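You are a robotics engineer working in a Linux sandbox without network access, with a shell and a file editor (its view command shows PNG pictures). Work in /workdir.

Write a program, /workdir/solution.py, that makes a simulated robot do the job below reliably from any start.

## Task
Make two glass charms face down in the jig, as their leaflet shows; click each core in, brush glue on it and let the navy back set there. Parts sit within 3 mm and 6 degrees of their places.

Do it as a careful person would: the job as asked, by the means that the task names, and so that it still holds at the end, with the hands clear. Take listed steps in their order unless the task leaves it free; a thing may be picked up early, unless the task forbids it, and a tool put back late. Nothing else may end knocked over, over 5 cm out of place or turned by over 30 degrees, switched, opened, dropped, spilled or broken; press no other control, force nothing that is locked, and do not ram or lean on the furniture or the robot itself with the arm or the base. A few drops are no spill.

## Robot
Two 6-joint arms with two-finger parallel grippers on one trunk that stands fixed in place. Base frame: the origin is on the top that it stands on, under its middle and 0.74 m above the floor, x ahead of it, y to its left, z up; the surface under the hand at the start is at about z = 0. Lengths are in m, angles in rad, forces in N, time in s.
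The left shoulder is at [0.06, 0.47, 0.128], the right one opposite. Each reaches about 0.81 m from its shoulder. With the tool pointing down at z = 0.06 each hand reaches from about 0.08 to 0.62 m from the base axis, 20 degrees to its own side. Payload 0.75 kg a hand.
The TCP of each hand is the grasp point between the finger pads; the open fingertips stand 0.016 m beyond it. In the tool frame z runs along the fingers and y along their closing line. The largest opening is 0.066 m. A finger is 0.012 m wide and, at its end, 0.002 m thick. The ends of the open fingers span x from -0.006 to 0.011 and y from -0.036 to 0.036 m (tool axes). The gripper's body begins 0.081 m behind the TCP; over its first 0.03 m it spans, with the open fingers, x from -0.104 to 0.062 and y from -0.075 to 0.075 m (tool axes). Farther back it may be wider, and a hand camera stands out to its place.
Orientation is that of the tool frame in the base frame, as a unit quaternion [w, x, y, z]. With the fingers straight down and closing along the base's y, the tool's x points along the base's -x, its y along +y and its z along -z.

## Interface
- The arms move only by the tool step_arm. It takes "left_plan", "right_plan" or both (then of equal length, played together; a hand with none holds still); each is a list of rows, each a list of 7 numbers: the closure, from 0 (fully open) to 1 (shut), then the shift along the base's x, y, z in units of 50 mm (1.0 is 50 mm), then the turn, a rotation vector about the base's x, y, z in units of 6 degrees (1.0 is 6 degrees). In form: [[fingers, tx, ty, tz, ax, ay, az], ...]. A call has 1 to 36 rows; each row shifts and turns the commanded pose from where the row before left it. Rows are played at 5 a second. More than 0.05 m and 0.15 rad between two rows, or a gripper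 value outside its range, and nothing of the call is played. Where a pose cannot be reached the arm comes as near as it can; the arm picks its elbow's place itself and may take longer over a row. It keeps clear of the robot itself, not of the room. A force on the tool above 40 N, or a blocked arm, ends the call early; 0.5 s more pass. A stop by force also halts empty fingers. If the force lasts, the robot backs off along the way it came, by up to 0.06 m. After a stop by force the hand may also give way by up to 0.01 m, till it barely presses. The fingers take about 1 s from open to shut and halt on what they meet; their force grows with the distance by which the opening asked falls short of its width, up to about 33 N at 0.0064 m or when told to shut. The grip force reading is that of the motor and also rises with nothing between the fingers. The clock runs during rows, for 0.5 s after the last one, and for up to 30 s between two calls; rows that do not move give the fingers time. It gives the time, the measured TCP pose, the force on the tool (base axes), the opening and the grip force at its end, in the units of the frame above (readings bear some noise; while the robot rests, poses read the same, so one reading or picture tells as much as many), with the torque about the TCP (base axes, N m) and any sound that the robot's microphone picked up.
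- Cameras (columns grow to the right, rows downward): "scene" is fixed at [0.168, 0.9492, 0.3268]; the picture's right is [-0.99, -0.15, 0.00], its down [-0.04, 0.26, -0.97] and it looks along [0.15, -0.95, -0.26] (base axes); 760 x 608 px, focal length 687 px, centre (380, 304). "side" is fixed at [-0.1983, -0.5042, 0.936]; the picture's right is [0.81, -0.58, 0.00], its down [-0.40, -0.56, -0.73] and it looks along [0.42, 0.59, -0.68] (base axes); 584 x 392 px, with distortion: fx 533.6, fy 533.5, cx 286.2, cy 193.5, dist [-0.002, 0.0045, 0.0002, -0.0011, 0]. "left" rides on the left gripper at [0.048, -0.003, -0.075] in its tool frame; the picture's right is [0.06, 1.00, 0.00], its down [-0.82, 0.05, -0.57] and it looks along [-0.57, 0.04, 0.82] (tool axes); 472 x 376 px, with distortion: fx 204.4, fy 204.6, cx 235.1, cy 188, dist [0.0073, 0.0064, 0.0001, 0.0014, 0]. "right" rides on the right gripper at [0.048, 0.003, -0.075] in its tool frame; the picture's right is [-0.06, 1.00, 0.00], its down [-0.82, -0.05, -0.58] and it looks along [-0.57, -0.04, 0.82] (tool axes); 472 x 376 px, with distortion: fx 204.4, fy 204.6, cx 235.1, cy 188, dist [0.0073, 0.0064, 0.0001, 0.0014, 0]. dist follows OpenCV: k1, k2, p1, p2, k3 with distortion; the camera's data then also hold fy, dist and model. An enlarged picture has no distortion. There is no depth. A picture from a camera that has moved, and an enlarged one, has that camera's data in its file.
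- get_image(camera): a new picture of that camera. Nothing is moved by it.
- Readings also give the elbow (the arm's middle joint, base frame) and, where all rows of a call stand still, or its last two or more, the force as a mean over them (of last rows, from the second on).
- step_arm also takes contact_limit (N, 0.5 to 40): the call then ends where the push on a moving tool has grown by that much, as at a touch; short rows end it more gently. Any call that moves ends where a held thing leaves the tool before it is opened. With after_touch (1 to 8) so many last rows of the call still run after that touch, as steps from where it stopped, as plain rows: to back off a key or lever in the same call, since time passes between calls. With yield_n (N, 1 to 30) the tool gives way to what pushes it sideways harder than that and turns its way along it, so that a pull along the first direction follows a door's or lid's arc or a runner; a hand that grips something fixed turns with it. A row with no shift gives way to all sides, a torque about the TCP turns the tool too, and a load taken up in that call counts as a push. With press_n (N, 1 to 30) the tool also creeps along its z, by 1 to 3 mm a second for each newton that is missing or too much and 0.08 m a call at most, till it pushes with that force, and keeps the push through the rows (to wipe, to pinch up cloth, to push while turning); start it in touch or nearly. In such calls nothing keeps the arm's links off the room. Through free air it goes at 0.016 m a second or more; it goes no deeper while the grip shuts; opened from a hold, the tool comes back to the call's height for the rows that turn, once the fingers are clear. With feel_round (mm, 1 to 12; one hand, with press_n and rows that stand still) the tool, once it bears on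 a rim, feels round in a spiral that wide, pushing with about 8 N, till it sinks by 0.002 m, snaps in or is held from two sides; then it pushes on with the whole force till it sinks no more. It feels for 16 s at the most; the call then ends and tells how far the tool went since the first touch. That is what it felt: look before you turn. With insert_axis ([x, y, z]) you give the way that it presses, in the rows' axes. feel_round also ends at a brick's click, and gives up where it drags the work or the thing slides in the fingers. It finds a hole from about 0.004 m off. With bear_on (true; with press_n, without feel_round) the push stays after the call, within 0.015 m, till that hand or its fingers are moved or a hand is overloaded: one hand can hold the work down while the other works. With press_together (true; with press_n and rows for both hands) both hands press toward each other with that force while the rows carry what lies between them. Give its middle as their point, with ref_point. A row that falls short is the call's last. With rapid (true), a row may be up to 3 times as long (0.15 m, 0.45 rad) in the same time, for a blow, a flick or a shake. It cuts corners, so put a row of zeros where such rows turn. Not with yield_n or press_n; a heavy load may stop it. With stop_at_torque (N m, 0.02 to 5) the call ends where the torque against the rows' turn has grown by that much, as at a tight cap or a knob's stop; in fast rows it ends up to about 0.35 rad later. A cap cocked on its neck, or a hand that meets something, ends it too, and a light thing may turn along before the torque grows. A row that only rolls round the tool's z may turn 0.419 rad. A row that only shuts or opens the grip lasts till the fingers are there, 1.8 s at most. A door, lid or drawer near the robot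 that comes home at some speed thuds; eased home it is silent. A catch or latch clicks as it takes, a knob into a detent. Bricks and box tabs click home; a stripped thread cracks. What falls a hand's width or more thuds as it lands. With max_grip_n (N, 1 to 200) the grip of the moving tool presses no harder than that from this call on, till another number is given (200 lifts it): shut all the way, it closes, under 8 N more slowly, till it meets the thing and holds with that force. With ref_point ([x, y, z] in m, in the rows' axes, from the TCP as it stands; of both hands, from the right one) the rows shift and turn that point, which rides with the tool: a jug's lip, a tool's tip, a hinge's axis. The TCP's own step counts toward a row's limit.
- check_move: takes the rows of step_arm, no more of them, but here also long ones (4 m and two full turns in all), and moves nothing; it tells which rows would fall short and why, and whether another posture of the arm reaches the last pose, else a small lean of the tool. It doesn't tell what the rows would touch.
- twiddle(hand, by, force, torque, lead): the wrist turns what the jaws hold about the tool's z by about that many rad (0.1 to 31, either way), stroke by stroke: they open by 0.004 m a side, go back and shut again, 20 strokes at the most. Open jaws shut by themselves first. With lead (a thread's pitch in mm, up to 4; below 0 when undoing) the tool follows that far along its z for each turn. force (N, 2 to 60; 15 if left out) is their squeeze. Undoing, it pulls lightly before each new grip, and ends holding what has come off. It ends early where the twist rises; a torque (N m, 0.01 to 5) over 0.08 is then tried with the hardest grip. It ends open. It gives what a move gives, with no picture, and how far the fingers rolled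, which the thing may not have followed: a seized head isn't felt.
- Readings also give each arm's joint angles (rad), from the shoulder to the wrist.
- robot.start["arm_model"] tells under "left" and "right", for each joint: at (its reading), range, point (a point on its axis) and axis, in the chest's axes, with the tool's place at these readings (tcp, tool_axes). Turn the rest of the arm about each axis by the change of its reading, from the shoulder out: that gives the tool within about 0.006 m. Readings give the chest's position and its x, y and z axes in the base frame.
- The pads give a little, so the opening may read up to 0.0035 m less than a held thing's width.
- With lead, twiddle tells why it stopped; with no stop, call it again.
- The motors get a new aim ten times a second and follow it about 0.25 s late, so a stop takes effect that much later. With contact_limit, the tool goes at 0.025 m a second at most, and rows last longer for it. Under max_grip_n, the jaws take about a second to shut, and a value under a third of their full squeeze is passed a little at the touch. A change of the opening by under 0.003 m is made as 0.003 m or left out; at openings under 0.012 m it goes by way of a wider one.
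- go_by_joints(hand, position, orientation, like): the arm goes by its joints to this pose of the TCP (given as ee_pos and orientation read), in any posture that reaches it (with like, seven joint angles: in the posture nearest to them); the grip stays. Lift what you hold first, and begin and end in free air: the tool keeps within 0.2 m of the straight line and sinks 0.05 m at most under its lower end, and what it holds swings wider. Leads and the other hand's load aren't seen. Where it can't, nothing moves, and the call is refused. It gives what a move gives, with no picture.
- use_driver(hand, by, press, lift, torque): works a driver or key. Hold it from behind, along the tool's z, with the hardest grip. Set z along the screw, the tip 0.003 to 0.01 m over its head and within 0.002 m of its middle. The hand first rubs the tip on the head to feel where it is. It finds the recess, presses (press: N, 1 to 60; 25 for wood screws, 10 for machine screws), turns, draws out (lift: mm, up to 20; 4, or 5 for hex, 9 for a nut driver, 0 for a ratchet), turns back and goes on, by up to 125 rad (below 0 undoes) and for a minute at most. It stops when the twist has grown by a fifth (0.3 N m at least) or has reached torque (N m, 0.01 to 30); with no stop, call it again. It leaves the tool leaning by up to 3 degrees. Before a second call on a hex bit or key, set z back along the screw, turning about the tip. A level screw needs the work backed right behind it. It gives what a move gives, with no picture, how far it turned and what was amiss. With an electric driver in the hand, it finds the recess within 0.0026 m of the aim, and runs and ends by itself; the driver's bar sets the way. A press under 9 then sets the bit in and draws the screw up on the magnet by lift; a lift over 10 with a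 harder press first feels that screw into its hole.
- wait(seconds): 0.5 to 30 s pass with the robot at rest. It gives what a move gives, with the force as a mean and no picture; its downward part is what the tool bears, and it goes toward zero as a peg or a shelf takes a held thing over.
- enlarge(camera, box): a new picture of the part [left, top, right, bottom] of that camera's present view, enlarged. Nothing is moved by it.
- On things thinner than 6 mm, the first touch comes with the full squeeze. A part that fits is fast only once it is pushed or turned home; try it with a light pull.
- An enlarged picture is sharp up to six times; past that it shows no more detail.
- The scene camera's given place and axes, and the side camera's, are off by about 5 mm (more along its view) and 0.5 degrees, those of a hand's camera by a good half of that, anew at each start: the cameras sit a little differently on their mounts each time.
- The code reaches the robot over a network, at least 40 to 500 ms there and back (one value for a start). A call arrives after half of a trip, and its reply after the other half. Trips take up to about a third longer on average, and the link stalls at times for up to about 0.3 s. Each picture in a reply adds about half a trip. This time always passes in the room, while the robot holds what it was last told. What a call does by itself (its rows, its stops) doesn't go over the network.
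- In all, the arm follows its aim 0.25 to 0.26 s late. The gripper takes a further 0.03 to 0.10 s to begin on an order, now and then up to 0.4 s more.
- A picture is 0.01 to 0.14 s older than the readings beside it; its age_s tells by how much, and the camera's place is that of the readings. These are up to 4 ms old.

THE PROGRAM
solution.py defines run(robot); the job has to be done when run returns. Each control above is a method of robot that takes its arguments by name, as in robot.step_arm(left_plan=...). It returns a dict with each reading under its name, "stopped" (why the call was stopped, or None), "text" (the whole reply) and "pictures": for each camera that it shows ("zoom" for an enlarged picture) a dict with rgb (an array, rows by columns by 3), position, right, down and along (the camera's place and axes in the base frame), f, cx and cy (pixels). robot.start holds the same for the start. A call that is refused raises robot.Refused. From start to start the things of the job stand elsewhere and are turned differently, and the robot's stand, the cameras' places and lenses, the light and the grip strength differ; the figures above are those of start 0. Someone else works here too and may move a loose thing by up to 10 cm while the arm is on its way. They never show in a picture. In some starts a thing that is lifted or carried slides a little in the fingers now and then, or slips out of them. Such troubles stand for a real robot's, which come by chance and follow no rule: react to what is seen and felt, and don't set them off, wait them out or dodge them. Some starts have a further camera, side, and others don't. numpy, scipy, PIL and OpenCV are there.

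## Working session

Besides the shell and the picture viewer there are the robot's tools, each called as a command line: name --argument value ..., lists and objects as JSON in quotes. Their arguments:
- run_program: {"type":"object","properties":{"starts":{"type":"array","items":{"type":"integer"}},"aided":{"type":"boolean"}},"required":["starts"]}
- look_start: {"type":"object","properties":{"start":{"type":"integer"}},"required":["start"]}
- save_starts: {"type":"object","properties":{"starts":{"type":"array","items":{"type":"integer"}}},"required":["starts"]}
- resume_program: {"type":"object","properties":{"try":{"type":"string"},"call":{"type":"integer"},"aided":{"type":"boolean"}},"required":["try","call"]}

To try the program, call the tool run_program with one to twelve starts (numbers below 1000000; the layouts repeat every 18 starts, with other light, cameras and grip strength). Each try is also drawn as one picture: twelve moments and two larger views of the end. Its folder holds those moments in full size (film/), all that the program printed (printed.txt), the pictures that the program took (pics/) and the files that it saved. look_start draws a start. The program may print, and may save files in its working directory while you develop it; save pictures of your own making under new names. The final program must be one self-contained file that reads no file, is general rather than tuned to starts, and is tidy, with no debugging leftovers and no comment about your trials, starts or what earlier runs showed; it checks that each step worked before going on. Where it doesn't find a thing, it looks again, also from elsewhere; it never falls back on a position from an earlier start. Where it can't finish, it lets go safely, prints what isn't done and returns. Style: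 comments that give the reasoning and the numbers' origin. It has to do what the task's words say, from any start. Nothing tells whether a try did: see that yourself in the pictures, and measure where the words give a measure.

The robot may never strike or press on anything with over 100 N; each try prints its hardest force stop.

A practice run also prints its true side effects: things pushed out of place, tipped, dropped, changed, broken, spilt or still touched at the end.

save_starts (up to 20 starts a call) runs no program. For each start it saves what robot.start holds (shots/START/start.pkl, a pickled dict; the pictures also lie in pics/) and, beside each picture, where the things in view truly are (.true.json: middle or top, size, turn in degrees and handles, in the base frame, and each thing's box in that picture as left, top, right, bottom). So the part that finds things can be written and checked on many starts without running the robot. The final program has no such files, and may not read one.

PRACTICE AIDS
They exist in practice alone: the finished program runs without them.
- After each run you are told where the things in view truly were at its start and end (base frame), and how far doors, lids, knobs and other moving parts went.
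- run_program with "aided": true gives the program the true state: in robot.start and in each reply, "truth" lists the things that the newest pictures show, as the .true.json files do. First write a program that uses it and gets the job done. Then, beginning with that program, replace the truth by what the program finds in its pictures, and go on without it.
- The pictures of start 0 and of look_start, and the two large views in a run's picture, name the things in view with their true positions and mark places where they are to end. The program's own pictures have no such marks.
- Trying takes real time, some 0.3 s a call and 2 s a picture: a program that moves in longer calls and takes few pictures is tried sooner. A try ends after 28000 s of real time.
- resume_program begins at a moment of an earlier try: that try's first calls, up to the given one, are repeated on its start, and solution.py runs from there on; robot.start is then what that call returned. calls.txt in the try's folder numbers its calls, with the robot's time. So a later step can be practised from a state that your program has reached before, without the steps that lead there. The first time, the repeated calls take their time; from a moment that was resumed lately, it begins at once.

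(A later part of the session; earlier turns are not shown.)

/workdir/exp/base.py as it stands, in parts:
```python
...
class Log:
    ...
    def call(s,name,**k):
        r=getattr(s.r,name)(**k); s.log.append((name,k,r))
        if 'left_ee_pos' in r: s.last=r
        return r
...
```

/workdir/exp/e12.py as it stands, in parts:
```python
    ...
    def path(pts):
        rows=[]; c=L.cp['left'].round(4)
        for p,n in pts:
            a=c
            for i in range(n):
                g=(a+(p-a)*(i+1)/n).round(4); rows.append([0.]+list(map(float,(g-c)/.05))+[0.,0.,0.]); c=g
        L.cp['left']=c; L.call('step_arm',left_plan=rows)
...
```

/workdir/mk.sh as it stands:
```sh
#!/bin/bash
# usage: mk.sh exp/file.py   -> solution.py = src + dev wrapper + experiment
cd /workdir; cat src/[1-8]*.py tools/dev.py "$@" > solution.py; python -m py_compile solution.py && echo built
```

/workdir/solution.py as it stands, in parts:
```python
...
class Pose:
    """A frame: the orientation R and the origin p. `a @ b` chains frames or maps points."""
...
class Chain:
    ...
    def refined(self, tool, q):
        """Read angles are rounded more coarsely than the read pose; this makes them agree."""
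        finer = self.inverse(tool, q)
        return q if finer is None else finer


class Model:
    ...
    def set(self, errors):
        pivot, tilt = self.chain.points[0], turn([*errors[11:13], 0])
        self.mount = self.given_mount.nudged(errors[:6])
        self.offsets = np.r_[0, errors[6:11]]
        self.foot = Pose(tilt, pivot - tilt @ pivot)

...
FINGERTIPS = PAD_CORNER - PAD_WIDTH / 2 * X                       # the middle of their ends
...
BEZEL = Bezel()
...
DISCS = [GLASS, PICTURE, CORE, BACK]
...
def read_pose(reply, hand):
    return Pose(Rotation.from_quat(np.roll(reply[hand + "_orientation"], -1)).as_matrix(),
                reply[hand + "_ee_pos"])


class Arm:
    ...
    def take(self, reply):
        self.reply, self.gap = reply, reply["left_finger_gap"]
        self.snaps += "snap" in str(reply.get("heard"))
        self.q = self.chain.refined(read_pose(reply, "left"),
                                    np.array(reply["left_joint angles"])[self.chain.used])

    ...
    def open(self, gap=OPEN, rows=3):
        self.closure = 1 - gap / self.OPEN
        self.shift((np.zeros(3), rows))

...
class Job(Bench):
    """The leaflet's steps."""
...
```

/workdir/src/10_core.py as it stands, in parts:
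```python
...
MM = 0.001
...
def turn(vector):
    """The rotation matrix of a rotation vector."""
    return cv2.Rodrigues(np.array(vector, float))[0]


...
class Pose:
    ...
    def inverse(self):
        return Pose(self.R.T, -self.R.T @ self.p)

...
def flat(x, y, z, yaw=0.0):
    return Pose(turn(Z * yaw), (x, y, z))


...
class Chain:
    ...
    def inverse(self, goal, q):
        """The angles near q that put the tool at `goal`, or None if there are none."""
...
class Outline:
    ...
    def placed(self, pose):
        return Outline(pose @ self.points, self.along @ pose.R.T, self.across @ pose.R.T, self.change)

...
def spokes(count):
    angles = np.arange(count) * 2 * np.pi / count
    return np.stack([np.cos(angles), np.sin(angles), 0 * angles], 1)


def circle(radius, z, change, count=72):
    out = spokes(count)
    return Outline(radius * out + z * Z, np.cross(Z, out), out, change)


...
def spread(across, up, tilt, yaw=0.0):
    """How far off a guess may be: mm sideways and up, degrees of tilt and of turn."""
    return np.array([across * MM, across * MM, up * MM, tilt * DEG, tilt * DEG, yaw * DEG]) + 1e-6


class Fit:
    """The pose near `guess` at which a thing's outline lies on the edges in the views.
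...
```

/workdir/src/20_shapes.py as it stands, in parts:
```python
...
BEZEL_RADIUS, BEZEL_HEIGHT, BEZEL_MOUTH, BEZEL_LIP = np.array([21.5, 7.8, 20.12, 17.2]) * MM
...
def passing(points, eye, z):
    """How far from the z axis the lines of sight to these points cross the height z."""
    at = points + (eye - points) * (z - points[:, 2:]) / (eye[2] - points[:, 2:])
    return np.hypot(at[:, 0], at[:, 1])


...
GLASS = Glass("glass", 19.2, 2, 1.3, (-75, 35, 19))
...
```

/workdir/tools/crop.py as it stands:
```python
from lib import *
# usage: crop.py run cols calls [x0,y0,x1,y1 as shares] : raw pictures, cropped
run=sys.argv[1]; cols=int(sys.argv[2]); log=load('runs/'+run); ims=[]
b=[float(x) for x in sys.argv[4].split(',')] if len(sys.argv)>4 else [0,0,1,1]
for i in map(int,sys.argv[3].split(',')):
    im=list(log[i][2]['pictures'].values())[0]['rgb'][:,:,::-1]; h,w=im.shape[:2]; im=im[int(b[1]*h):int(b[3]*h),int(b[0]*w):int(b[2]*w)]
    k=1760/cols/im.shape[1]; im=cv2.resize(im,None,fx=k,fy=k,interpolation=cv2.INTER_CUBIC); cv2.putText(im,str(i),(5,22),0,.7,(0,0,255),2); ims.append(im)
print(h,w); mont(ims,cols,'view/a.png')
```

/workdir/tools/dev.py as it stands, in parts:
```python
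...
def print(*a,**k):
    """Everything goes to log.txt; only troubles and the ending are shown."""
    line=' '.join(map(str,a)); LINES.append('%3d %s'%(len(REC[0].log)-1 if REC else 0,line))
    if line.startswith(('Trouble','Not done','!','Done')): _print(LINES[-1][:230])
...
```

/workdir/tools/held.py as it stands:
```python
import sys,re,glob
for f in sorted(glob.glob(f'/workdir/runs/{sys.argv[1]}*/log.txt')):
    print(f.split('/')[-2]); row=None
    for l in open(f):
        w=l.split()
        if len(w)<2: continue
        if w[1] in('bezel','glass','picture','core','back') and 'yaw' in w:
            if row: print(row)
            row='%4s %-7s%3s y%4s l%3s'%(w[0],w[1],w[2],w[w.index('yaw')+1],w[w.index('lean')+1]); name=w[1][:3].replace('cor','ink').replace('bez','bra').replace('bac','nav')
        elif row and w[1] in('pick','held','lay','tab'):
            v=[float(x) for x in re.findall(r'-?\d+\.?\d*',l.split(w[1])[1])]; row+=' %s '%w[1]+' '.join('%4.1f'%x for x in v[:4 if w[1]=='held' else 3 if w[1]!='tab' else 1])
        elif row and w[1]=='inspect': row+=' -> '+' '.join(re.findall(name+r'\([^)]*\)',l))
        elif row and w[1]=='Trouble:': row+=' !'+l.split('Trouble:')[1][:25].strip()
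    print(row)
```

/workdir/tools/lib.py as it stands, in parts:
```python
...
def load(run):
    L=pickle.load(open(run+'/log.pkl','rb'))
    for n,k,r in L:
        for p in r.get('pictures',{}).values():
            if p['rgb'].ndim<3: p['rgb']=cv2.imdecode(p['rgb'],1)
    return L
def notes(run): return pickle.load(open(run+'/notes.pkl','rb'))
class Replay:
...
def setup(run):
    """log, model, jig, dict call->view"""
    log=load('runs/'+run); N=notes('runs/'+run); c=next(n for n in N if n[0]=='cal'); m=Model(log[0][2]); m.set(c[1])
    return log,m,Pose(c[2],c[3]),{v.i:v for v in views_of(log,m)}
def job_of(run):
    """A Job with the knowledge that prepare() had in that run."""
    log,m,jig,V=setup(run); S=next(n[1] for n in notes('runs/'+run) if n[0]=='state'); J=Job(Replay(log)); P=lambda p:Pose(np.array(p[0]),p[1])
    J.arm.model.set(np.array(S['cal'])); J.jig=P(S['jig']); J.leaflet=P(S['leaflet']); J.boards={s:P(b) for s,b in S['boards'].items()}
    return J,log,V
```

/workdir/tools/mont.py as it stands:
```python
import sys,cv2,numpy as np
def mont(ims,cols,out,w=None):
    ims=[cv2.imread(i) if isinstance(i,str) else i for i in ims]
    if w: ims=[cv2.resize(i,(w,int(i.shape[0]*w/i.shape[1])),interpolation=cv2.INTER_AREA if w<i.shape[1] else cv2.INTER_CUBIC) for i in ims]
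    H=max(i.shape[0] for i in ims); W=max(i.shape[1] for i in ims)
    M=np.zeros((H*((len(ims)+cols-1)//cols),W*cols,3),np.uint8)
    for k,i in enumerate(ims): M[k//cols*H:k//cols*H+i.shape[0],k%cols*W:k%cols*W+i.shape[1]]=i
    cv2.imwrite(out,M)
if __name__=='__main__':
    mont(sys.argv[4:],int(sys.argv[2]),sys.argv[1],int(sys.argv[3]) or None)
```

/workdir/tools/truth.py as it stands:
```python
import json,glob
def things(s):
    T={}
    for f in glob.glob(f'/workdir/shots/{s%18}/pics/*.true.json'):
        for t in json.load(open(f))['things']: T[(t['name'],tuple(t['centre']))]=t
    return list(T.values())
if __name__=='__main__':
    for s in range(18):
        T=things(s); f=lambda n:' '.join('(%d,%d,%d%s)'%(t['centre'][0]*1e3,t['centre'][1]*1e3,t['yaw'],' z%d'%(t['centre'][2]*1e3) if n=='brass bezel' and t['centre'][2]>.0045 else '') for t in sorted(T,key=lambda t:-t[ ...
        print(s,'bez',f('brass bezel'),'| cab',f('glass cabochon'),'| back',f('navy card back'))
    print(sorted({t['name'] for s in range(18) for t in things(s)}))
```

View /workdir/start0/pics/000_side.png

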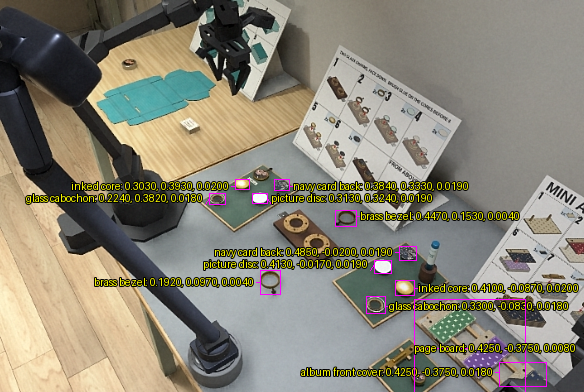

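```bash
cd /workdir && python tools/truth.py && python tools/held.py 031 && cat tools/see.py && ls runs/031_start8 | head -20
```

```text
0 bez (447,153,99) (192,97,159) | cab (224,382,-82) (330,-83,-93) | back (384,333,-82) (485,-20,-93)
1 bez (409,140,-16) (167,-104,-29) | cab (272,449,-118) (283,-77,-89) | back (374,316,-118) (433,-4,-89)
2 bez (177,315,99 z6) (200,1,162) | cab (215,418,-83) (304,-28,-93) | back (375,368,-83) (459,35,-93)
3 bez (108,164,-178) (411,147,-1) | cab (207,392,-69) (235,-88,-74) | back (374,381,-69) (362,21,-74)
4 bez (219,258,138 z6) (441,119,-45) | cab (237,388,-72) (311,-63,-89) | back (403,367,-72) (462,10,-89)
5 bez (169,304,74 z8) (387,141,-44) | cab (226,405,-103) (229,-65,-96) | back (358,302,-103) (387,-11,-96)
6 bez (405,185,-65) (379,-65,-175 z8) | cab (187,374,-88) (180,-86,-80) | back (341,309,-88) (318,9,-80)
7 bez (403,253,-39) (284,-33,48 z12) | cab (202,436,-87) (194,-42,-109) | back (357,373,-87) (361,-26,-109)
8 bez (463,216,-27) (267,132,-153) | cab (276,457,-111) (228,-57,-95) | back (393,337,-111) (386,0,-95)
9 bez (200,191,62) (415,97,91) | cab (170,351,-77) (235,-80,-83) | back (334,316,-77) (378,8,-83)
10 bez (144,102,92) (408,92,-137) | cab (212,450,-88) (250,-80,-90) | back (366,385,-88) (402,-10,-90)
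11 bez (248,277,-47) (385,131,32) | cab (247,465,-100) (241,-89,-90) | back (383,369,-100) (393,-20,-90)
12 bez (375,475,80) (152,-32,145) | cab (253,374,-84) (253,-93,-91) | back (412,321,-84) (406,-24,-91)
13 bez (389,154,173) (141,134,-50) | cab (241,447,-100) (125,-70,-90) | back (379,352,-100) (278,-2,-90)
14 bez (375,203,178) (200,145,-145) | cab (161,360,-78) (208,-86,-86) | back (324,324,-78) (355,-6,-86)
15 bez (148,194,-136) (417,176,149) | cab (220,432,-110) (228,-63,-100) | back (338,314,-110) (390,-20,-100)
16 bez (233,377,33 z12) (392,30,-95 z9) | cab (208,458,-102) (250,-94,-87) | back (343,359,-102) (399,-17,-87)
17 bez (118,194,43) (403,135,-157) | cab (208,437,-81) (268,-91,-88) | back (369,393,-81) (417,-16,-88)
['album back cover', 'album front cover', 'album leaflet', 'album page', 'brass bezel', 'brush glue', 'charm leaflet', 'glass cabochon', 'inked core', 'left layer board', 'navy card back', 'nut board', 'page board', 'picture disc', 'right layer board', 'sample charm', 'spine strap']
031_start16
  58 bezel    1 y-155 l  0 pick  0.4  0.1  0.6 held  0.6 -0.4 -0.1  0.9 tab -3.0 held -0.1  0.1 -0.1 -0.1 tab  3.0 held  0.4  0.0 -0.0  0.6 tab -2.0 lay -0.3 -0.1  0.2 -> bra(295,199 y-90 t0 z28)
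  94 bezel   -1 y -27 l 10 pick -0.3 -0.5  0.1 held  0.3  0.0  0.1  0.3 tab  0.0 lay -0.1  0.2 -0.3 -> bra(294,119 y-90 t0 z28)
 118 glass    1 y  -5 l  0 pick  0.7 -0.1 -0.3 held  0.4 -0.0  0.6  1.8 lay  0.5 -0.1  0.1 -> gla(285,199 y-90 t0 z23)
 137 glass   -1 y -57 l 10 pick  0.1  0.3 -0.5 held -0.5 -0.3  0.5 -0.4 lay -0.2  0.4 -1.3 -> gla(285,120 y-90 t0 z23)
 164 picture  1 y -50 l  0 pick  0.2  0.5  0.2 held  0.3 -0.0 -0.2 -0.3 lay  0.4 -0.1 -0.5 -> pic(285,200 y-92 t0 z24)
 185 picture -1 y -57 l 15 pick -0.4 -0.6  0.4 held  0.1 -0.1  0.3 -0.5 lay -0.3  0.2  0.3 -> pic(285,120 y-90 t0 z24)
 205 core     1 y -50 l  0 pick  0.4 -0.2 -0.2 held  0.1 -0.1 -0.1  1.6 lay  0.1 -0.5 -0.3 -> ink(285,200 y-92 t0 z29)
 236 core    -1 y -42 l 20 pick -0.3  0.2 -0.1 held -1.3 -0.1  0.4  0.2 lay  0.2  0.1  0.4 -> ink(285,120 y-88 t0 z29)
 333 back     1 y -50 l  0 pick  0.1 -0.8  0.4 held  0.1  0.0  0.1  1.3 lay  0.0 -0.4  0.4 -> nav(284,201 y-91 t0 z29)
 353 back    -1 y -57 l 20 pick -0.3  0.6 -0.1 held -2.6 -0.2  1.3  1.8 lay -0.0  0.2  0.3 -> nav(284,121 y-83 t0 z29)
031_start2
  46 bezel    1 y  -9 l  0 pick -0.5 -0.5 -0.3 held -0.5  0.1 -0.4  0.7 tab  2.0 lay  0.8 -1.3  0.6 -> bra(345,251 y-87 t0 z28)
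  77 bezel   -1 y -18 l  0 pick  0.2 -0.4 -0.4 held -0.8 -0.5 -0.3 -0.5 tab  0.0 lay  0.0 -0.4 -0.5 -> bra(344,171 y-89 t0 z28)
 101 glass    1 y -39 l  0 pick  0.2 -0.4  0.1 held -0.5 -0.1  0.7  1.6 lay  0.1  0.4 -0.5 -> gla(336,250 y-89 t0 z23)
 123 glass   -1 y -48 l  0 pick -0.2 -0.5  0.6 held -0.5  0.3  0.9  1.3 lay  0.1 -0.2  0.6 -> gla(335,171 y-91 t0 z23)
 143 picture  1 y -39 l  0 pick -0.4 -0.1  0.4 held  0.0 -0.2  0.5 -0.5 lay -0.1  0.4 -0.5 -> pic(335,251 y-90 t0 z24)
 164 picture -1 y -48 l 15 pick -0.4  0.5  0.6 held -0.4  0.0  0.4 -0.4 lay -0.0 -0.0 -0.2 -> pic(335,170 y-90 t0 z24)
 189 core     1 y -39 l  0 pick  0.2  0.2  0.3 held  0.6  0.1  0.0 -2.3 lay  0.2 -0.6  0.4 -> ink(335,250 y-90 t0 z29)
 223 core    -1 y -33 l 20 pick  0.2  0.4  0.0 held -0.4 -0.1  0.2 -0.1 lay -0.2  0.0  0.1 -> ink(335,171 y-90 t0 z29)
 319 back     1 y -39 l  0 pick  0.3  0.1  0.6 held -1.0  0.0  1.4 -0.5 lay -0.2  0.3 -0.7 -> nav(334,251 y-90 t0 z29)
 341 back    -1 y -63 l 20 pick  0.3  0.7 -0.5 held -0.6 -0.3 -0.1  1.4 lay  0.3 -0.1  0.2 -> nav(334,172 y-90 t0 z29)
031_start5
  46 bezel    1 y  26 l  0 pick  0.4  0.0 -0.2 held -1.6  0.0 -0.3  1.1 tab 15.0 held  0.3  0.0  0.2 -0.3 tab  0.0 lay -0.3  0.3  0.2 -> bra(293,201 y-83 t0 z28)
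  77 bezel   -1 y  18 l  0 pick -0.1 -0.1  0.1 held  0.8  0.5 -0.1 -0.2 tab  1.0 lay -0.3 -0.1  0.8 -> bra(295,120 y-90 t0 z28)
 101 glass    1 y -49 l  0 pick  0.3 -0.1 -0.2 held  0.5  0.1  0.6  1.9 lay -0.3 -0.5 -0.3 -> gla(284,200 y-91 t0 z23)
 124 glass   -1 y -57 l  0 pick -0.5  0.3 -0.7 held -0.2  0.1  1.1  1.4 lay -0.2  0.3 -0.8 -> gla(285,120 y-89 t0 z23)
 149 picture  1 y -49 l  0 pick -0.7 -0.1  0.0 held  0.0  0.1  0.1 -0.2 lay -0.5 -0.0 -0.3 -> pic(284,200 y-91 t0 z24)
 170 picture -1 y -57 l 15 pick  0.7  0.3  0.1 held -0.1  0.3  0.1  1.1 lay  0.1 -0.2  0.3 -> pic(285,120 y-90 t0 z24)
 193 core     1 y -49 l  0 pick -0.4  0.3  0.1 held  0.8  0.3 -0.1 -0.9 lay  0.1 -0.0 -0.2 -> ink(284,200 y-91 t0 z29)
 222 core    -1 y -42 l 20 pick -0.2 -0.6 -0.4 held -0.3  0.0  0.6  0.2 lay  0.0  0.1 -0.3 -> ink(285,121 y-88 t0 z29)
 315 back     1 y -49 l  0 pick  0.5  0.6 -0.4 held -0.8  0.2  1.1  0.7 lay  0.4 -0.1 -0.1 -> nav(283,201 y-91 t0 z29)
 335 back    -1 y -57 l 20 pick -0.4 -0.3 -0.5 held -3.3  0.2  0.6  2.7 lay -0.3  0.1  0.3 -> nav(285,121 y-80 t0 z29)
031_start6
  46 bezel    1 y -19 l  0 pick -0.5 -0.5 -0.0 held -0.1 -0.2  0.2  0.6 tab  0.0 lay  0.2 -0.0 -0.5 -> bra(294,200 y-90 t0 z28) !there is no clear way. !the arm was stopped on i !the arm was stopped on i !the arm was stopped on i !the arm was stopped on i !the arm was stopped on i
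031_start7
  47 bezel    1 y   9 l  0 !the held thing has left
  63 bezel    1 y   9 l  0 pick -0.6 -0.5 -0.0 held -0.4 -0.1  0.3 -0.4 tab  0.0 lay -0.4 -0.3  0.6 -> bra(294,200 y-91 t0 z28)
031_start8
  64 bezel    1 y   0 l  0 pick -0.0  0.6  0.2 held -0.1 -0.1  0.6 -0.4 tab  0.0 lay  0.3 -0.5  0.1 -> bra(344,201 y-90 t0 z28)
  93 bezel   -1 y  23 l -5 pick  0.1 -0.4 -0.3 held  0.0 -0.0  0.4  0.3 tab -1.0 lay  0.2 -0.5  0.3 -> bra(344,120 y-91 t0 z28)
 114 glass    1 y -45 l  0 pick -0.3 -0.2 -0.5 held  0.1 -0.6  0.4  1.5 lay -0.2  0.2 -0.5 -> gla(335,201 y-89 t0 z23)
 135 glass   -1 y -52 l  0 pick  0.2 -0.1  0.8 held -0.6  0.1  2.1  2.2 lay  0.4 -1.3  1.2 -> gla(335,122 y-86 t13 z32)
 161 picture  1 y -45 l  0 pick -0.1 -0.5 -0.4 held  0.7 -0.3  0.0 -0.1 lay  0.2  0.1 -0.9 -> pic(335,201 y-89 t0 z24)
 182 picture -1 y -52 l 15 pick  0.1  0.3  0.4 held -0.5 -0.5 -0.0 -0.0 lay -0.3  0.5 -0.4 -> pic(335,120 y-91 t14 z33)
 207 core     1 y -45 l  0 pick  0.4 -0.6 -0.1 held  0.4 -0.2 -0.4 -2.3 lay -0.4 -0.1 -0.2 -> ink(335,200 y-89 t0 z29)
 240 core    -1 y -37 l 20 pick -0.0  0.3  0.4 held -0.4 -0.4  0.3  0.4 lay -0.4  0.3  0.2 -> ink(335,121 y-90 t11 z36) !the right core didn't cl !the right core didn't cl !the right core didn't cl !the right core didn't cl !the right core didn't cl !the right core didn't cl
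from lib import *
# usage: see.py run [cols] [slice or call numbers]  : noted pictures with overlays
run=sys.argv[1]; cols=int(sys.argv[2]) if len(sys.argv)>2 else 5
log=load('runs/'+run); N={n[0]:n for n in notes('runs/'+run)}; ims=[]
I=[i for i,(n,k,r) in enumerate(log) if i and r.get('pictures') and i in N]
if len(sys.argv)>3: I=eval('I['+sys.argv[3]+']') if ':' in sys.argv[3] else [int(i) for i in sys.argv[3].split(',')]
w=min(944,1760//cols)
for i in I:
    im=list(log[i][2]['pictures'].values())[0]['rgb'][:,:,::-1]; k=w/im.shape[1]; im=cv2.resize(im,None,fx=k,fy=k,interpolation=cv2.INTER_AREA if k<1 else cv2.INTER_CUBIC); n=N.get(i,(i,''))
    if n[1]=='fits':
        for uv,ok in n[2]:
            for u,o in list(zip((uv+.5)*k-.5,ok))[::1 if k>1 else 2]: cv2.circle(im,tuple((u*16).round().astype(int).tolist()),14,(255,0,255) if o else (255,255,0),-1,cv2.LINE_AA,4)
    cv2.putText(im,f'{i} {n[1] if n[1]!="fits" else ""}',(5,22),0,.7,(0,0,255),2); ims.append(im)
mont(ims,cols,'view/a.png')
calls.txt
film
film.png
log.pkl
log.txt
notes.pkl
pics
printed.txt
solution.py
```

```bash
cd /workdir && cat > tools/mkres.py <<'EOF'
# usage: mkres.py run call exp.py : solution.py that resumes with the knowledge of the last state note at or before that call
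from lib import *
run=sys.argv[1]; call=int(sys.argv[2]); log=load('runs/'+run); N=notes('runs/'+run); st=log[0][2]
SS=[n[1] for n in N if n[0]=='state']; print('states at',[s['call'] for s in SS])
S=[s for s in SS if s['call']<=call][-1]
pic={k:(np.asarray(v).tolist() if k!='rgb' else None) for k,v in st['pictures']['left'].items()}
head={'arm_model':st['arm_model'],'chest position':st['chest position'],'pictures':{'left':pic}}
txt=f'''
STATE={S!r}
HEAD={head!r}
def resumed(robot):
    HEAD['pictures']['left']['rgb']=np.zeros((376,472,3),np.uint8)
    r=robot.start if 'left_ee_pos' in robot.start else robot._r.wait(seconds=.5)
    robot.start={{**r,**HEAD}}; robot.log[0]=('start',{{}},robot.start)
    J=Job(robot); restore(J,STATE)
    robot.notes+=[('cal',np.array(STATE['cal']),J.jig.R,J.jig.p)]
    return J
'''
open('exp/_head.py','w').write(txt); os.system('./mk.sh exp/_head.py '+' '.join(sys.argv[3:]))
print('resume at call',S['call'],S['stacks'])
EOF
cat >> tools/dev.py <<'EOF'
def restore(J,S):
    P=lambda p:None if p is None else Pose(np.array(p[0]),p[1]); parts={p.name:p for p in [BEZEL]+DISCS}
    J.arm.model.set(np.array(S['cal'])); J.arm.closure=S['closure']; J.arm.slack=np.array(S['slack'])
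    J.jig=P(S['jig']); J.leaflet=P(S['leaflet']); J.boards={s:P(b) for s,b in S['boards'].items()}
    J.stacks={s:([BEZEL]+DISCS)[:n] for s,n in S['stacks'].items()}
    J.lying={(parts[k[0]],k[1]):P(p) for k,p in S['lying'].items()}; J.unsure={(parts[k[0]],k[1]) for k in S['unsure']}
    J.held=S['held'] and ((parts[S['held'][0][0]],S['held'][0][1]),P(S['held'][1])); J.brush=P(S['brush']); J.taken_at=P(S['taken'])
EOF
python - <<'EOF'
import re
s=open('/workdir/tools/lib.py').read()
i=s.index('def job_of')
s=s[:i]+'''_d=open('/workdir/tools/dev.py').read(); exec(_d[_d.index('def restore'):])
def job_of(run,call=None):
    """A Job with the knowledge of the last state note at or before that call."""
    log,m,jig,V=setup(run); SS=[n[1] for n in notes('runs/'+run) if n[0]=='state']; S=SS[0] if call is None else [s for s in SS if s['call']<=call][-1]
    J=Job(Replay(log)); restore(J,S); J.robot.i=S['call']
    last=[r for n,k,r in log[:S['call']+1] if 'left_ee_pos' in r][-1]; J.arm.take(last)
    return J,log,V
'''
open('/workdir/tools/lib.py','w').write(s)
EOF
cat > tools/t24.py <<'EOF'
from lib import *
# the misses of all settles that ended with a release
import re
for run in sorted(glob.glob('runs/031*')):
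    run=run[5:]; log,m,jig,V=setup(run); N=notes('runs/'+run)
    for n in N:
        if len(n)>2 and n[1]=='lay':
            i=n[0]; seq=[]
            def hand(r):
                q=m.chain.refined(read_pose(r,'left'),np.array(r['left_joint angles'])[m.chain.used]); return m.hand(q)
            j=i
            if len(log[j][1]['left_plan'])!=20: j-=1
            end=hand(log[j][2])@FINGERTIPS+n[2]
            while log[j][0]=='step_arm' and len(log[j][1]['left_plan'])==20:
                seq.append(end-hand(log[j][2])@FINGERTIPS); j-=1
            if len(seq)>3: print(run,i,' | '.join(' '.join('%4.1f'%x for x in s*1e3) for s in seq[::-1]))
            else: print(len(seq),end=' ')
EOF
python tools/t24.py
```

```text
Traceback (most recent call last):
  File "/workdir/tools/t24.py", line 7, in <module>
    if len(n)>2 and n[1]=='lay':
                    ^^^^^^^^^^^
ValueError: The truth value of an array with more than one element is ambiguous. Use a.any() or a.all()
```

```bash
cd /workdir && sed -i "s/if len(n)>2 and n\[1\]=='lay':/if isinstance(n[1],str) and n[1]=='lay':/" tools/t24.py && python tools/t24.py
```

```text
031_start16 81 -1.0  0.3 -1.6 |  1.0 -0.8  0.2 | -0.3  0.6 -1.0 | -0.3 -0.1  0.2
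3 1 031_start16 155  0.2 -0.3  1.7 | -0.4  0.3 -1.3 | -0.7  0.0 -0.6 | -0.6  0.3 -0.6 |  1.0 -0.9  0.9 | -0.5 -0.1 -1.0 | -0.2  0.4 -1.3
3 1 3 2 1 1 031_start2 64  0.9 -0.2 -2.4 | -0.7  0.3 -1.0 | -1.2  0.5 -0.5 |  1.2  0.3  1.0 | -0.1 -1.0  0.1 |  0.6  1.2 -0.8 |  0.8 -1.3  0.6
031_start2 92 -1.6  0.6 -4.8 |  1.4 -0.8 -0.4 |  0.3  0.6 -1.5 | -0.1 -0.2 -1.4 |  0.0 -0.4 -0.5
031_start2 114 -0.0  0.5  0.8 |  1.1 -0.4  0.9 | -0.9 -0.4 -0.9 |  0.1  0.4 -0.5
1 3 031_start2 180  0.1 -0.5  1.3 | -0.1  0.5 -1.5 | -0.7 -0.3 -1.0 | -0.9  0.6 -1.5 |  0.4 -0.6  0.6 | -0.0 -0.0 -0.2
031_start2 205 -0.7 -1.1  2.0 |  0.9  0.5 -1.3 | -0.3  0.2 -1.4 |  0.2  0.6 -0.6 |  0.6 -0.2 -0.3 | -0.8  0.4 -0.6 |  0.2 -0.6  0.4
2 3 2 2 3 031_start5 115  0.3 -0.2  1.7 | -0.2 -0.5 -2.0 |  0.9  0.1  0.2 | -1.0  0.3 -0.6 | -0.3 -0.5 -0.3
3 2 3 2 3 2 031_start5 352 -1.3 -1.8  0.0 |  1.1  0.2  0.1 | -1.0  0.5 -0.2 |  0.1  0.9 -0.2 |  0.5 -0.2 -1.0 | -0.3  0.1  0.4
2 3 031_start8 80  0.5 -0.1 -2.5 | -0.2  0.9 -2.4 | -0.1  0.8 -0.8 |  0.3 -0.5  0.1
2 031_start8 126  1.8 -1.3  2.0 | -0.6  1.1 -0.7 | -0.6  0.0 -1.0 | -0.2  0.3 -0.5
031_start8 152 -0.0 -0.2 -3.7 |  0.1  0.5 -2.0 | -0.1 -0.1 -1.3 | -1.0 -0.1 -1.8 | -1.2  0.5 -0.8 |  1.0 -0.3  1.0 |  0.4 -1.3  1.2
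031_start8 173  1.3 -0.7  2.1 | -0.3  0.8 -1.8 | -0.0 -0.3 -1.2 |  0.2  0.1 -0.9
031_start8 198 -0.2  0.3 -3.4 |  0.6 -0.1 -1.7 | -0.7 -0.0 -1.3 |  1.2 -0.5  0.7 | -0.7  0.2 -0.6 | -0.3  0.5 -0.4
031_start8 222  0.1 -0.9  2.5 | -0.1  1.0 -1.4 |  0.3  0.1 -1.3 | -0.5  0.3 -1.2 |  1.1 -0.5  0.8 | -0.4 -0.1 -0.2
031_start8 255  0.2 -1.2 -2.6 | -0.8  1.1 -2.3 |  0.1 -0.7 -0.4 | -0.5  0.5 -0.6 | -0.4  0.3  0.2
```

```bash
cd /workdir && grep -n "inspect" runs/031_start8/log.txt | cut -c1-60; python - <<'EOF'
import sys; sys.path.insert(0,'tools')
from lib import *
N=notes('runs/031_start8'); I=[n[0] for n in N if isinstance(n[1],str) and n[1]=='inspect']; print(I)
os.system('python tools/crop.py 031_start8 4 '+','.join(map(str,I[:8]))+' 0.12,0.05,0.88,0.95')
EOF
```

```text
13: 85    inspect tab 0 0.55 TRUE bra(344,201 y-90 t0 z28)
21:110    inspect tab -1 0.55 TRUE bra(344,120 y-91 t0 z28)
28:131    inspect tab 0 0.55 TRUE bra(344,201 y-90 t0 z28) g
35:157    inspect tab -1 0.55 TRUE bra(344,120 y-91 t0 z28) 
42:178    inspect tab 1 0.55 TRUE bra(344,201 y-90 t0 z28) g
49:203    inspect tab -1 0.55 TRUE bra(344,120 y-91 t0 z28) 
56:227    inspect tab 1 0.54 TRUE bra(344,201 y-90 t0 z28) g
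64:260    inspect tab -1 0.56 TRUE bra(344,120 y-91 t0 z28) 
376 472
[85, 110, 131, 157, 178, 203, 227, 260]
```

View /workdir/view/a.png

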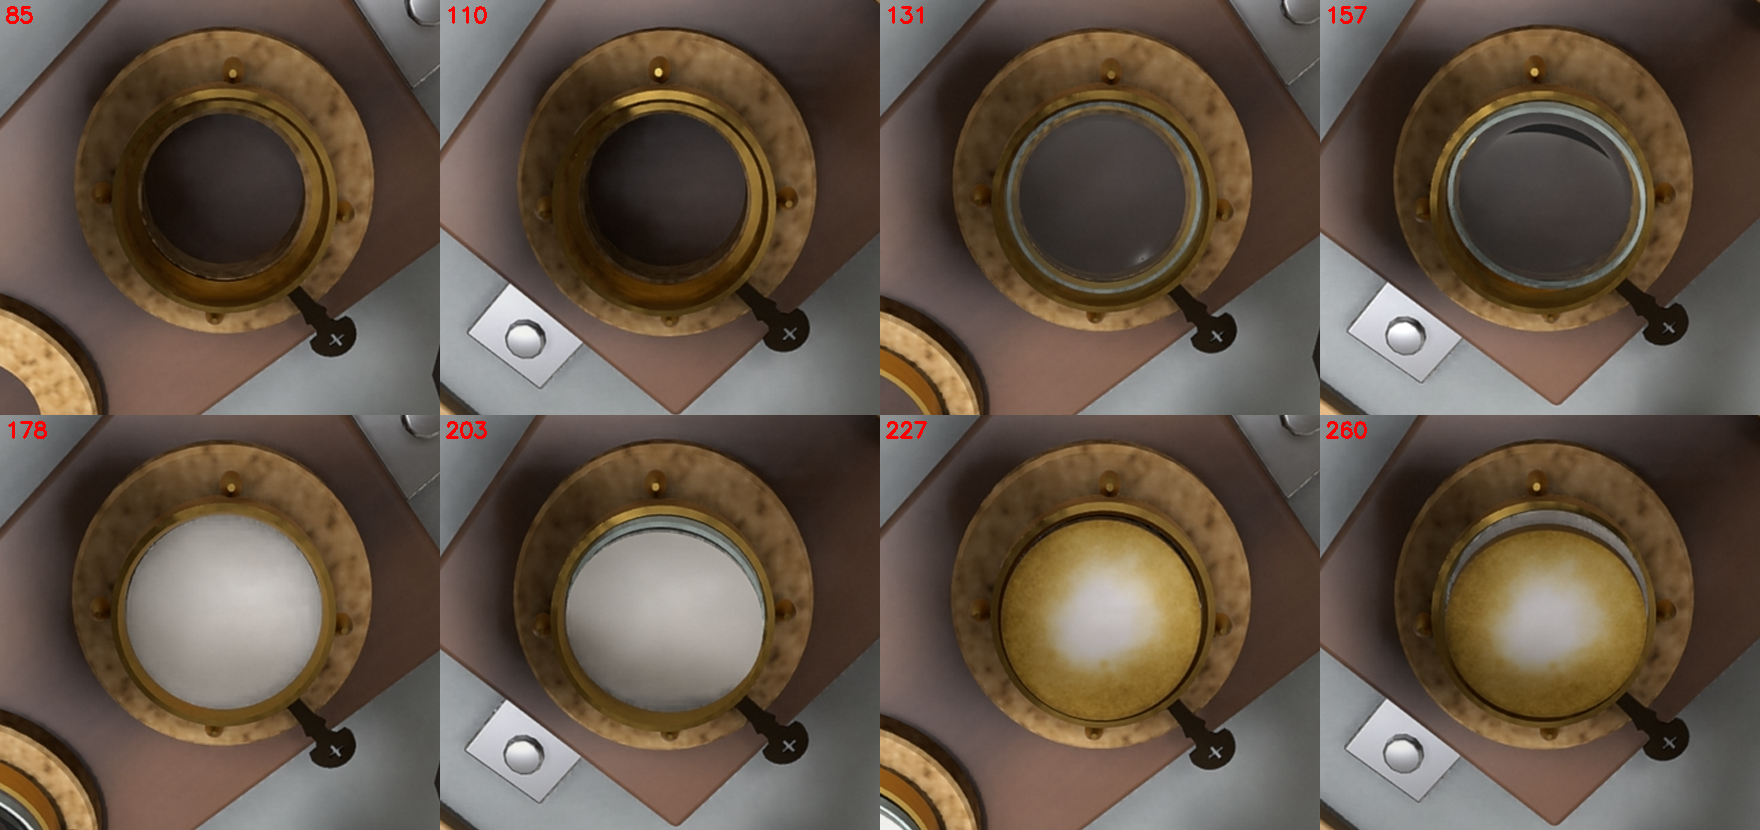

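```bash
cd /workdir && cat > tools/t25.py <<'EOF'
from lib import *
EDGE={'glass':[0.1,-0.2,-1],'picture':[-0.3,-0.6,-1],'core':[-1,-1,-.6],'back':[0,0,0]}
parts={p.name:p for p in DISCS}
def seated_outline(part,pose):
    edge=circle(part.radius,part.height,EDGE[part.name],96)
    if part is GLASS: edge=edge+circle(18.1*MM,part.height,[0,.4,1],96)
    edge=edge.placed(pose)
    return lambda eye: edge[(edge.points[:,2]>BEZEL_HEIGHT)|(passing(edge.points,eye,BEZEL_HEIGHT)<BEZEL_MOUTH-0.3*MM)]
def test(view,bezel,part):
    f=Fit([view],seated_outline(part,flat(0,0,part.seat)),bezel,spread(.6,0,0))
    tilt=np.arcsin(max(BEZEL_HEIGHT-part.seat,0)/2/part.radius); H=[]
    for d in spokes(12):
        pose=Pose(turn(np.cross(d,Z)*tilt),1.8*MM*d+(BEZEL_HEIGHT+part.seat)/2*Z)
        g=Fit([view],seated_outline(part,pose),bezel,spread(.4,.3,0)); H.append((g.support,d,(bezel.inverse()@g.pose.p)*1e3))
    h=max(H,key=lambda h:h[0])
    return '%-7s seat %.2f at %s | hung %.2f dir %s at %s'%(part.name,f.support,(bezel.inverse()@f.pose.p)[:2]*1e3,h[0],h[1][:2],h[2])
for run in sorted(glob.glob('runs/031*')):
    run=run[5:]; log,m,jig,V=setup(run); N=notes('runs/'+run)
    for n in N:
        if isinstance(n[1],str) and n[1]=='inspect' and n[2]!='bezel':
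            print(run,n[0],test(V[n[0]],Pose(n[4],n[5]),parts[n[2]]))
EOF
python tools/t25.py | sort -k3,3 -s
```

```text
031_start16 349 back    seat 0.84 at [-0.26  0.58] | hung 0.91 dir [-0.5   0.87] at [ 0.45 -0.86  0.75]
031_start16 370 back    seat 0.79 at [-0.39  0.22] | hung 0.84 dir [-1.  0.] at [0.57 0.53 0.71]
031_start2 337 back    seat 0.80 at [-0.51  0.23] | hung 0.98 dir [-0.87  0.5 ] at [ 0.4  -0.31  1.58]
031_start2 358 back    seat 0.79 at [-0.47  0.89] | hung 0.84 dir [-1.  0.] at [1.15 0.98 0.83]
031_start5 331 back    seat 0.68 at [-0.55  0.62] | hung 0.96 dir [0.5  0.87] at [-1.68 -0.73  1.09]
031_start5 357 back    seat 0.85 at [-0.01  0.18] | hung 0.85 dir [-0.87  0.5 ] at [ 1.53 -0.69  0.15]
031_start16 223 core    seat 0.99 at [-0.09 -0.11] | hung 1.00 dir [-0.87  0.5 ] at [ 1.16 -0.71  0.29]
031_start16 253 core    seat 0.97 at [0.33 0.05] | hung 0.97 dir [-0.87  0.5 ] at [ 1.64 -0.59  0.09]
031_start2 210 core    seat 0.99 at [ 0.14 -0.38] | hung 0.99 dir [0.87 0.5 ] at [-1.39 -1.25 -0.83]
031_start2 239 core    seat 0.98 at [ 0.28 -0.1 ] | hung 0.99 dir [-0.87 -0.5 ] at [ 1.73  0.85 -0.6 ]
031_start5 209 core    seat 0.98 at [ 0.33 -0.04] | hung 0.98 dir [-1.  0.] at [ 1.86  0.16 -0.08]
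031_start5 239 core    seat 0.96 at [0.26 0.21] | hung 0.96 dir [-0.87 -0.5 ] at [ 1.69  1.18 -0.44]
031_start8 227 core    seat 1.00 at [-0.17 -0.28] | hung 1.00 dir [0.5  0.87] at [-1.11 -1.74 -0.71]
031_start8 260 core    seat 0.53 at [-0.24  1.51] | hung 0.82 dir [-0.87  0.5 ] at [0.75 0.83 0.35]
031_start16 133 glass   seat 0.85 at [ 0.23 -0.17] | hung 0.56 dir [-0.87 -0.5 ] at [1.22 0.97 0.48]
031_start16 160 glass   seat 0.85 at [0.32 0.03] | hung 0.57 dir [-0.87 -0.5 ] at [1.42 1.15 0.18]
031_start2 119 glass   seat 0.98 at [ 0.4  -0.14] | hung 0.60 dir [0.87 0.5 ] at [-1.17 -0.74 -0.45]
031_start2 139 glass   seat 0.96 at [0.08 0.02] | hung 0.61 dir [0.5  0.87] at [-0.98 -1.14 -0.05]
031_start5 120 glass   seat 0.89 at [ 0.06 -0.  ] | hung 0.58 dir [-0.87 -0.5 ] at [ 1.21  1.09 -0.01]
031_start5 145 glass   seat 0.86 at [ 0.03 -0.1 ] | hung 0.54 dir [-0.87 -0.5 ] at [1.24 0.95 0.12]
031_start8 131 glass   seat 0.95 at [ 0.11 -0.11] | hung 0.55 dir [-0.87  0.5 ] at [ 0.69 -0.32 -0.8 ]
031_start8 157 glass   seat 0.38 at [ 0.89 -0.5 ] | hung 0.67 dir [0. 1.] at [ 0.07 -0.35 -0.86]
031_start16 181 picture seat 0.97 at [-0.12 -0.  ] | hung 0.70 dir [ 0.87 -0.5 ] at [-1.53  0.83 -0.1 ]
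031_start16 201 picture seat 0.88 at [0.16 0.31] | hung 0.76 dir [0.5  0.87] at [-0.85 -1.04 -0.5 ]
031_start2 160 picture seat 0.97 at [-0.11  0.07] | hung 0.77 dir [0. 1.] at [-1.   -1.6   0.22]
031_start2 185 picture seat 0.99 at [ 0.34 -0.38] | hung 0.72 dir [1. 0.] at [-1.4  -0.09  0.93]
031_start5 166 picture seat 1.00 at [ 0.5  -0.14] | hung 0.68 dir [-0.5   0.87] at [ 0.79 -1.22  0.16]
031_start5 189 picture seat 0.97 at [ 0.28 -0.19] | hung 0.66 dir [-0.87 -0.5 ] at [ 1.52  1.01 -0.22]
031_start8 178 picture seat 0.97 at [0.15 0.11] | hung 0.79 dir [0.5  0.87] at [-1.63 -1.25 -0.27]
031_start8 203 picture seat 0.62 at [0.22 0.39] | hung 0.92 dir [0. 1.] at [-0.23 -0.71  0.64]
```

```bash
cd /workdir && cat > tools/t26.py <<'EOF'
from lib import *
ims=[]
for run in ['031_start5','031_start16']:
    log,m,jig,V=setup(run); L=open('runs/'+run+'/log.txt').read().splitlines()
    k=next(i for i,l in enumerate(L) if l.split()[1:2]==['back'])
    for l in L[k:]:
        w=l.split()
        if len(w)>1 and w[1] in('back','held','inspect'):
            im=V[int(w[0])].raw[:,:,::-1]; h,wd=im.shape[:2]; im=im[int(.05*h):int(.95*h),int(.14*wd):int(.86*wd)]; im=cv2.resize(im,(290,290),interpolation=cv2.INTER_AREA); cv2.putText(im,w[0],(5,22),0,.7,(0,0,255),2); ims.append(im)
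mont(ims,6,'view/a.png')
EOF
python tools/t26.py
```

```text
(no output)
```

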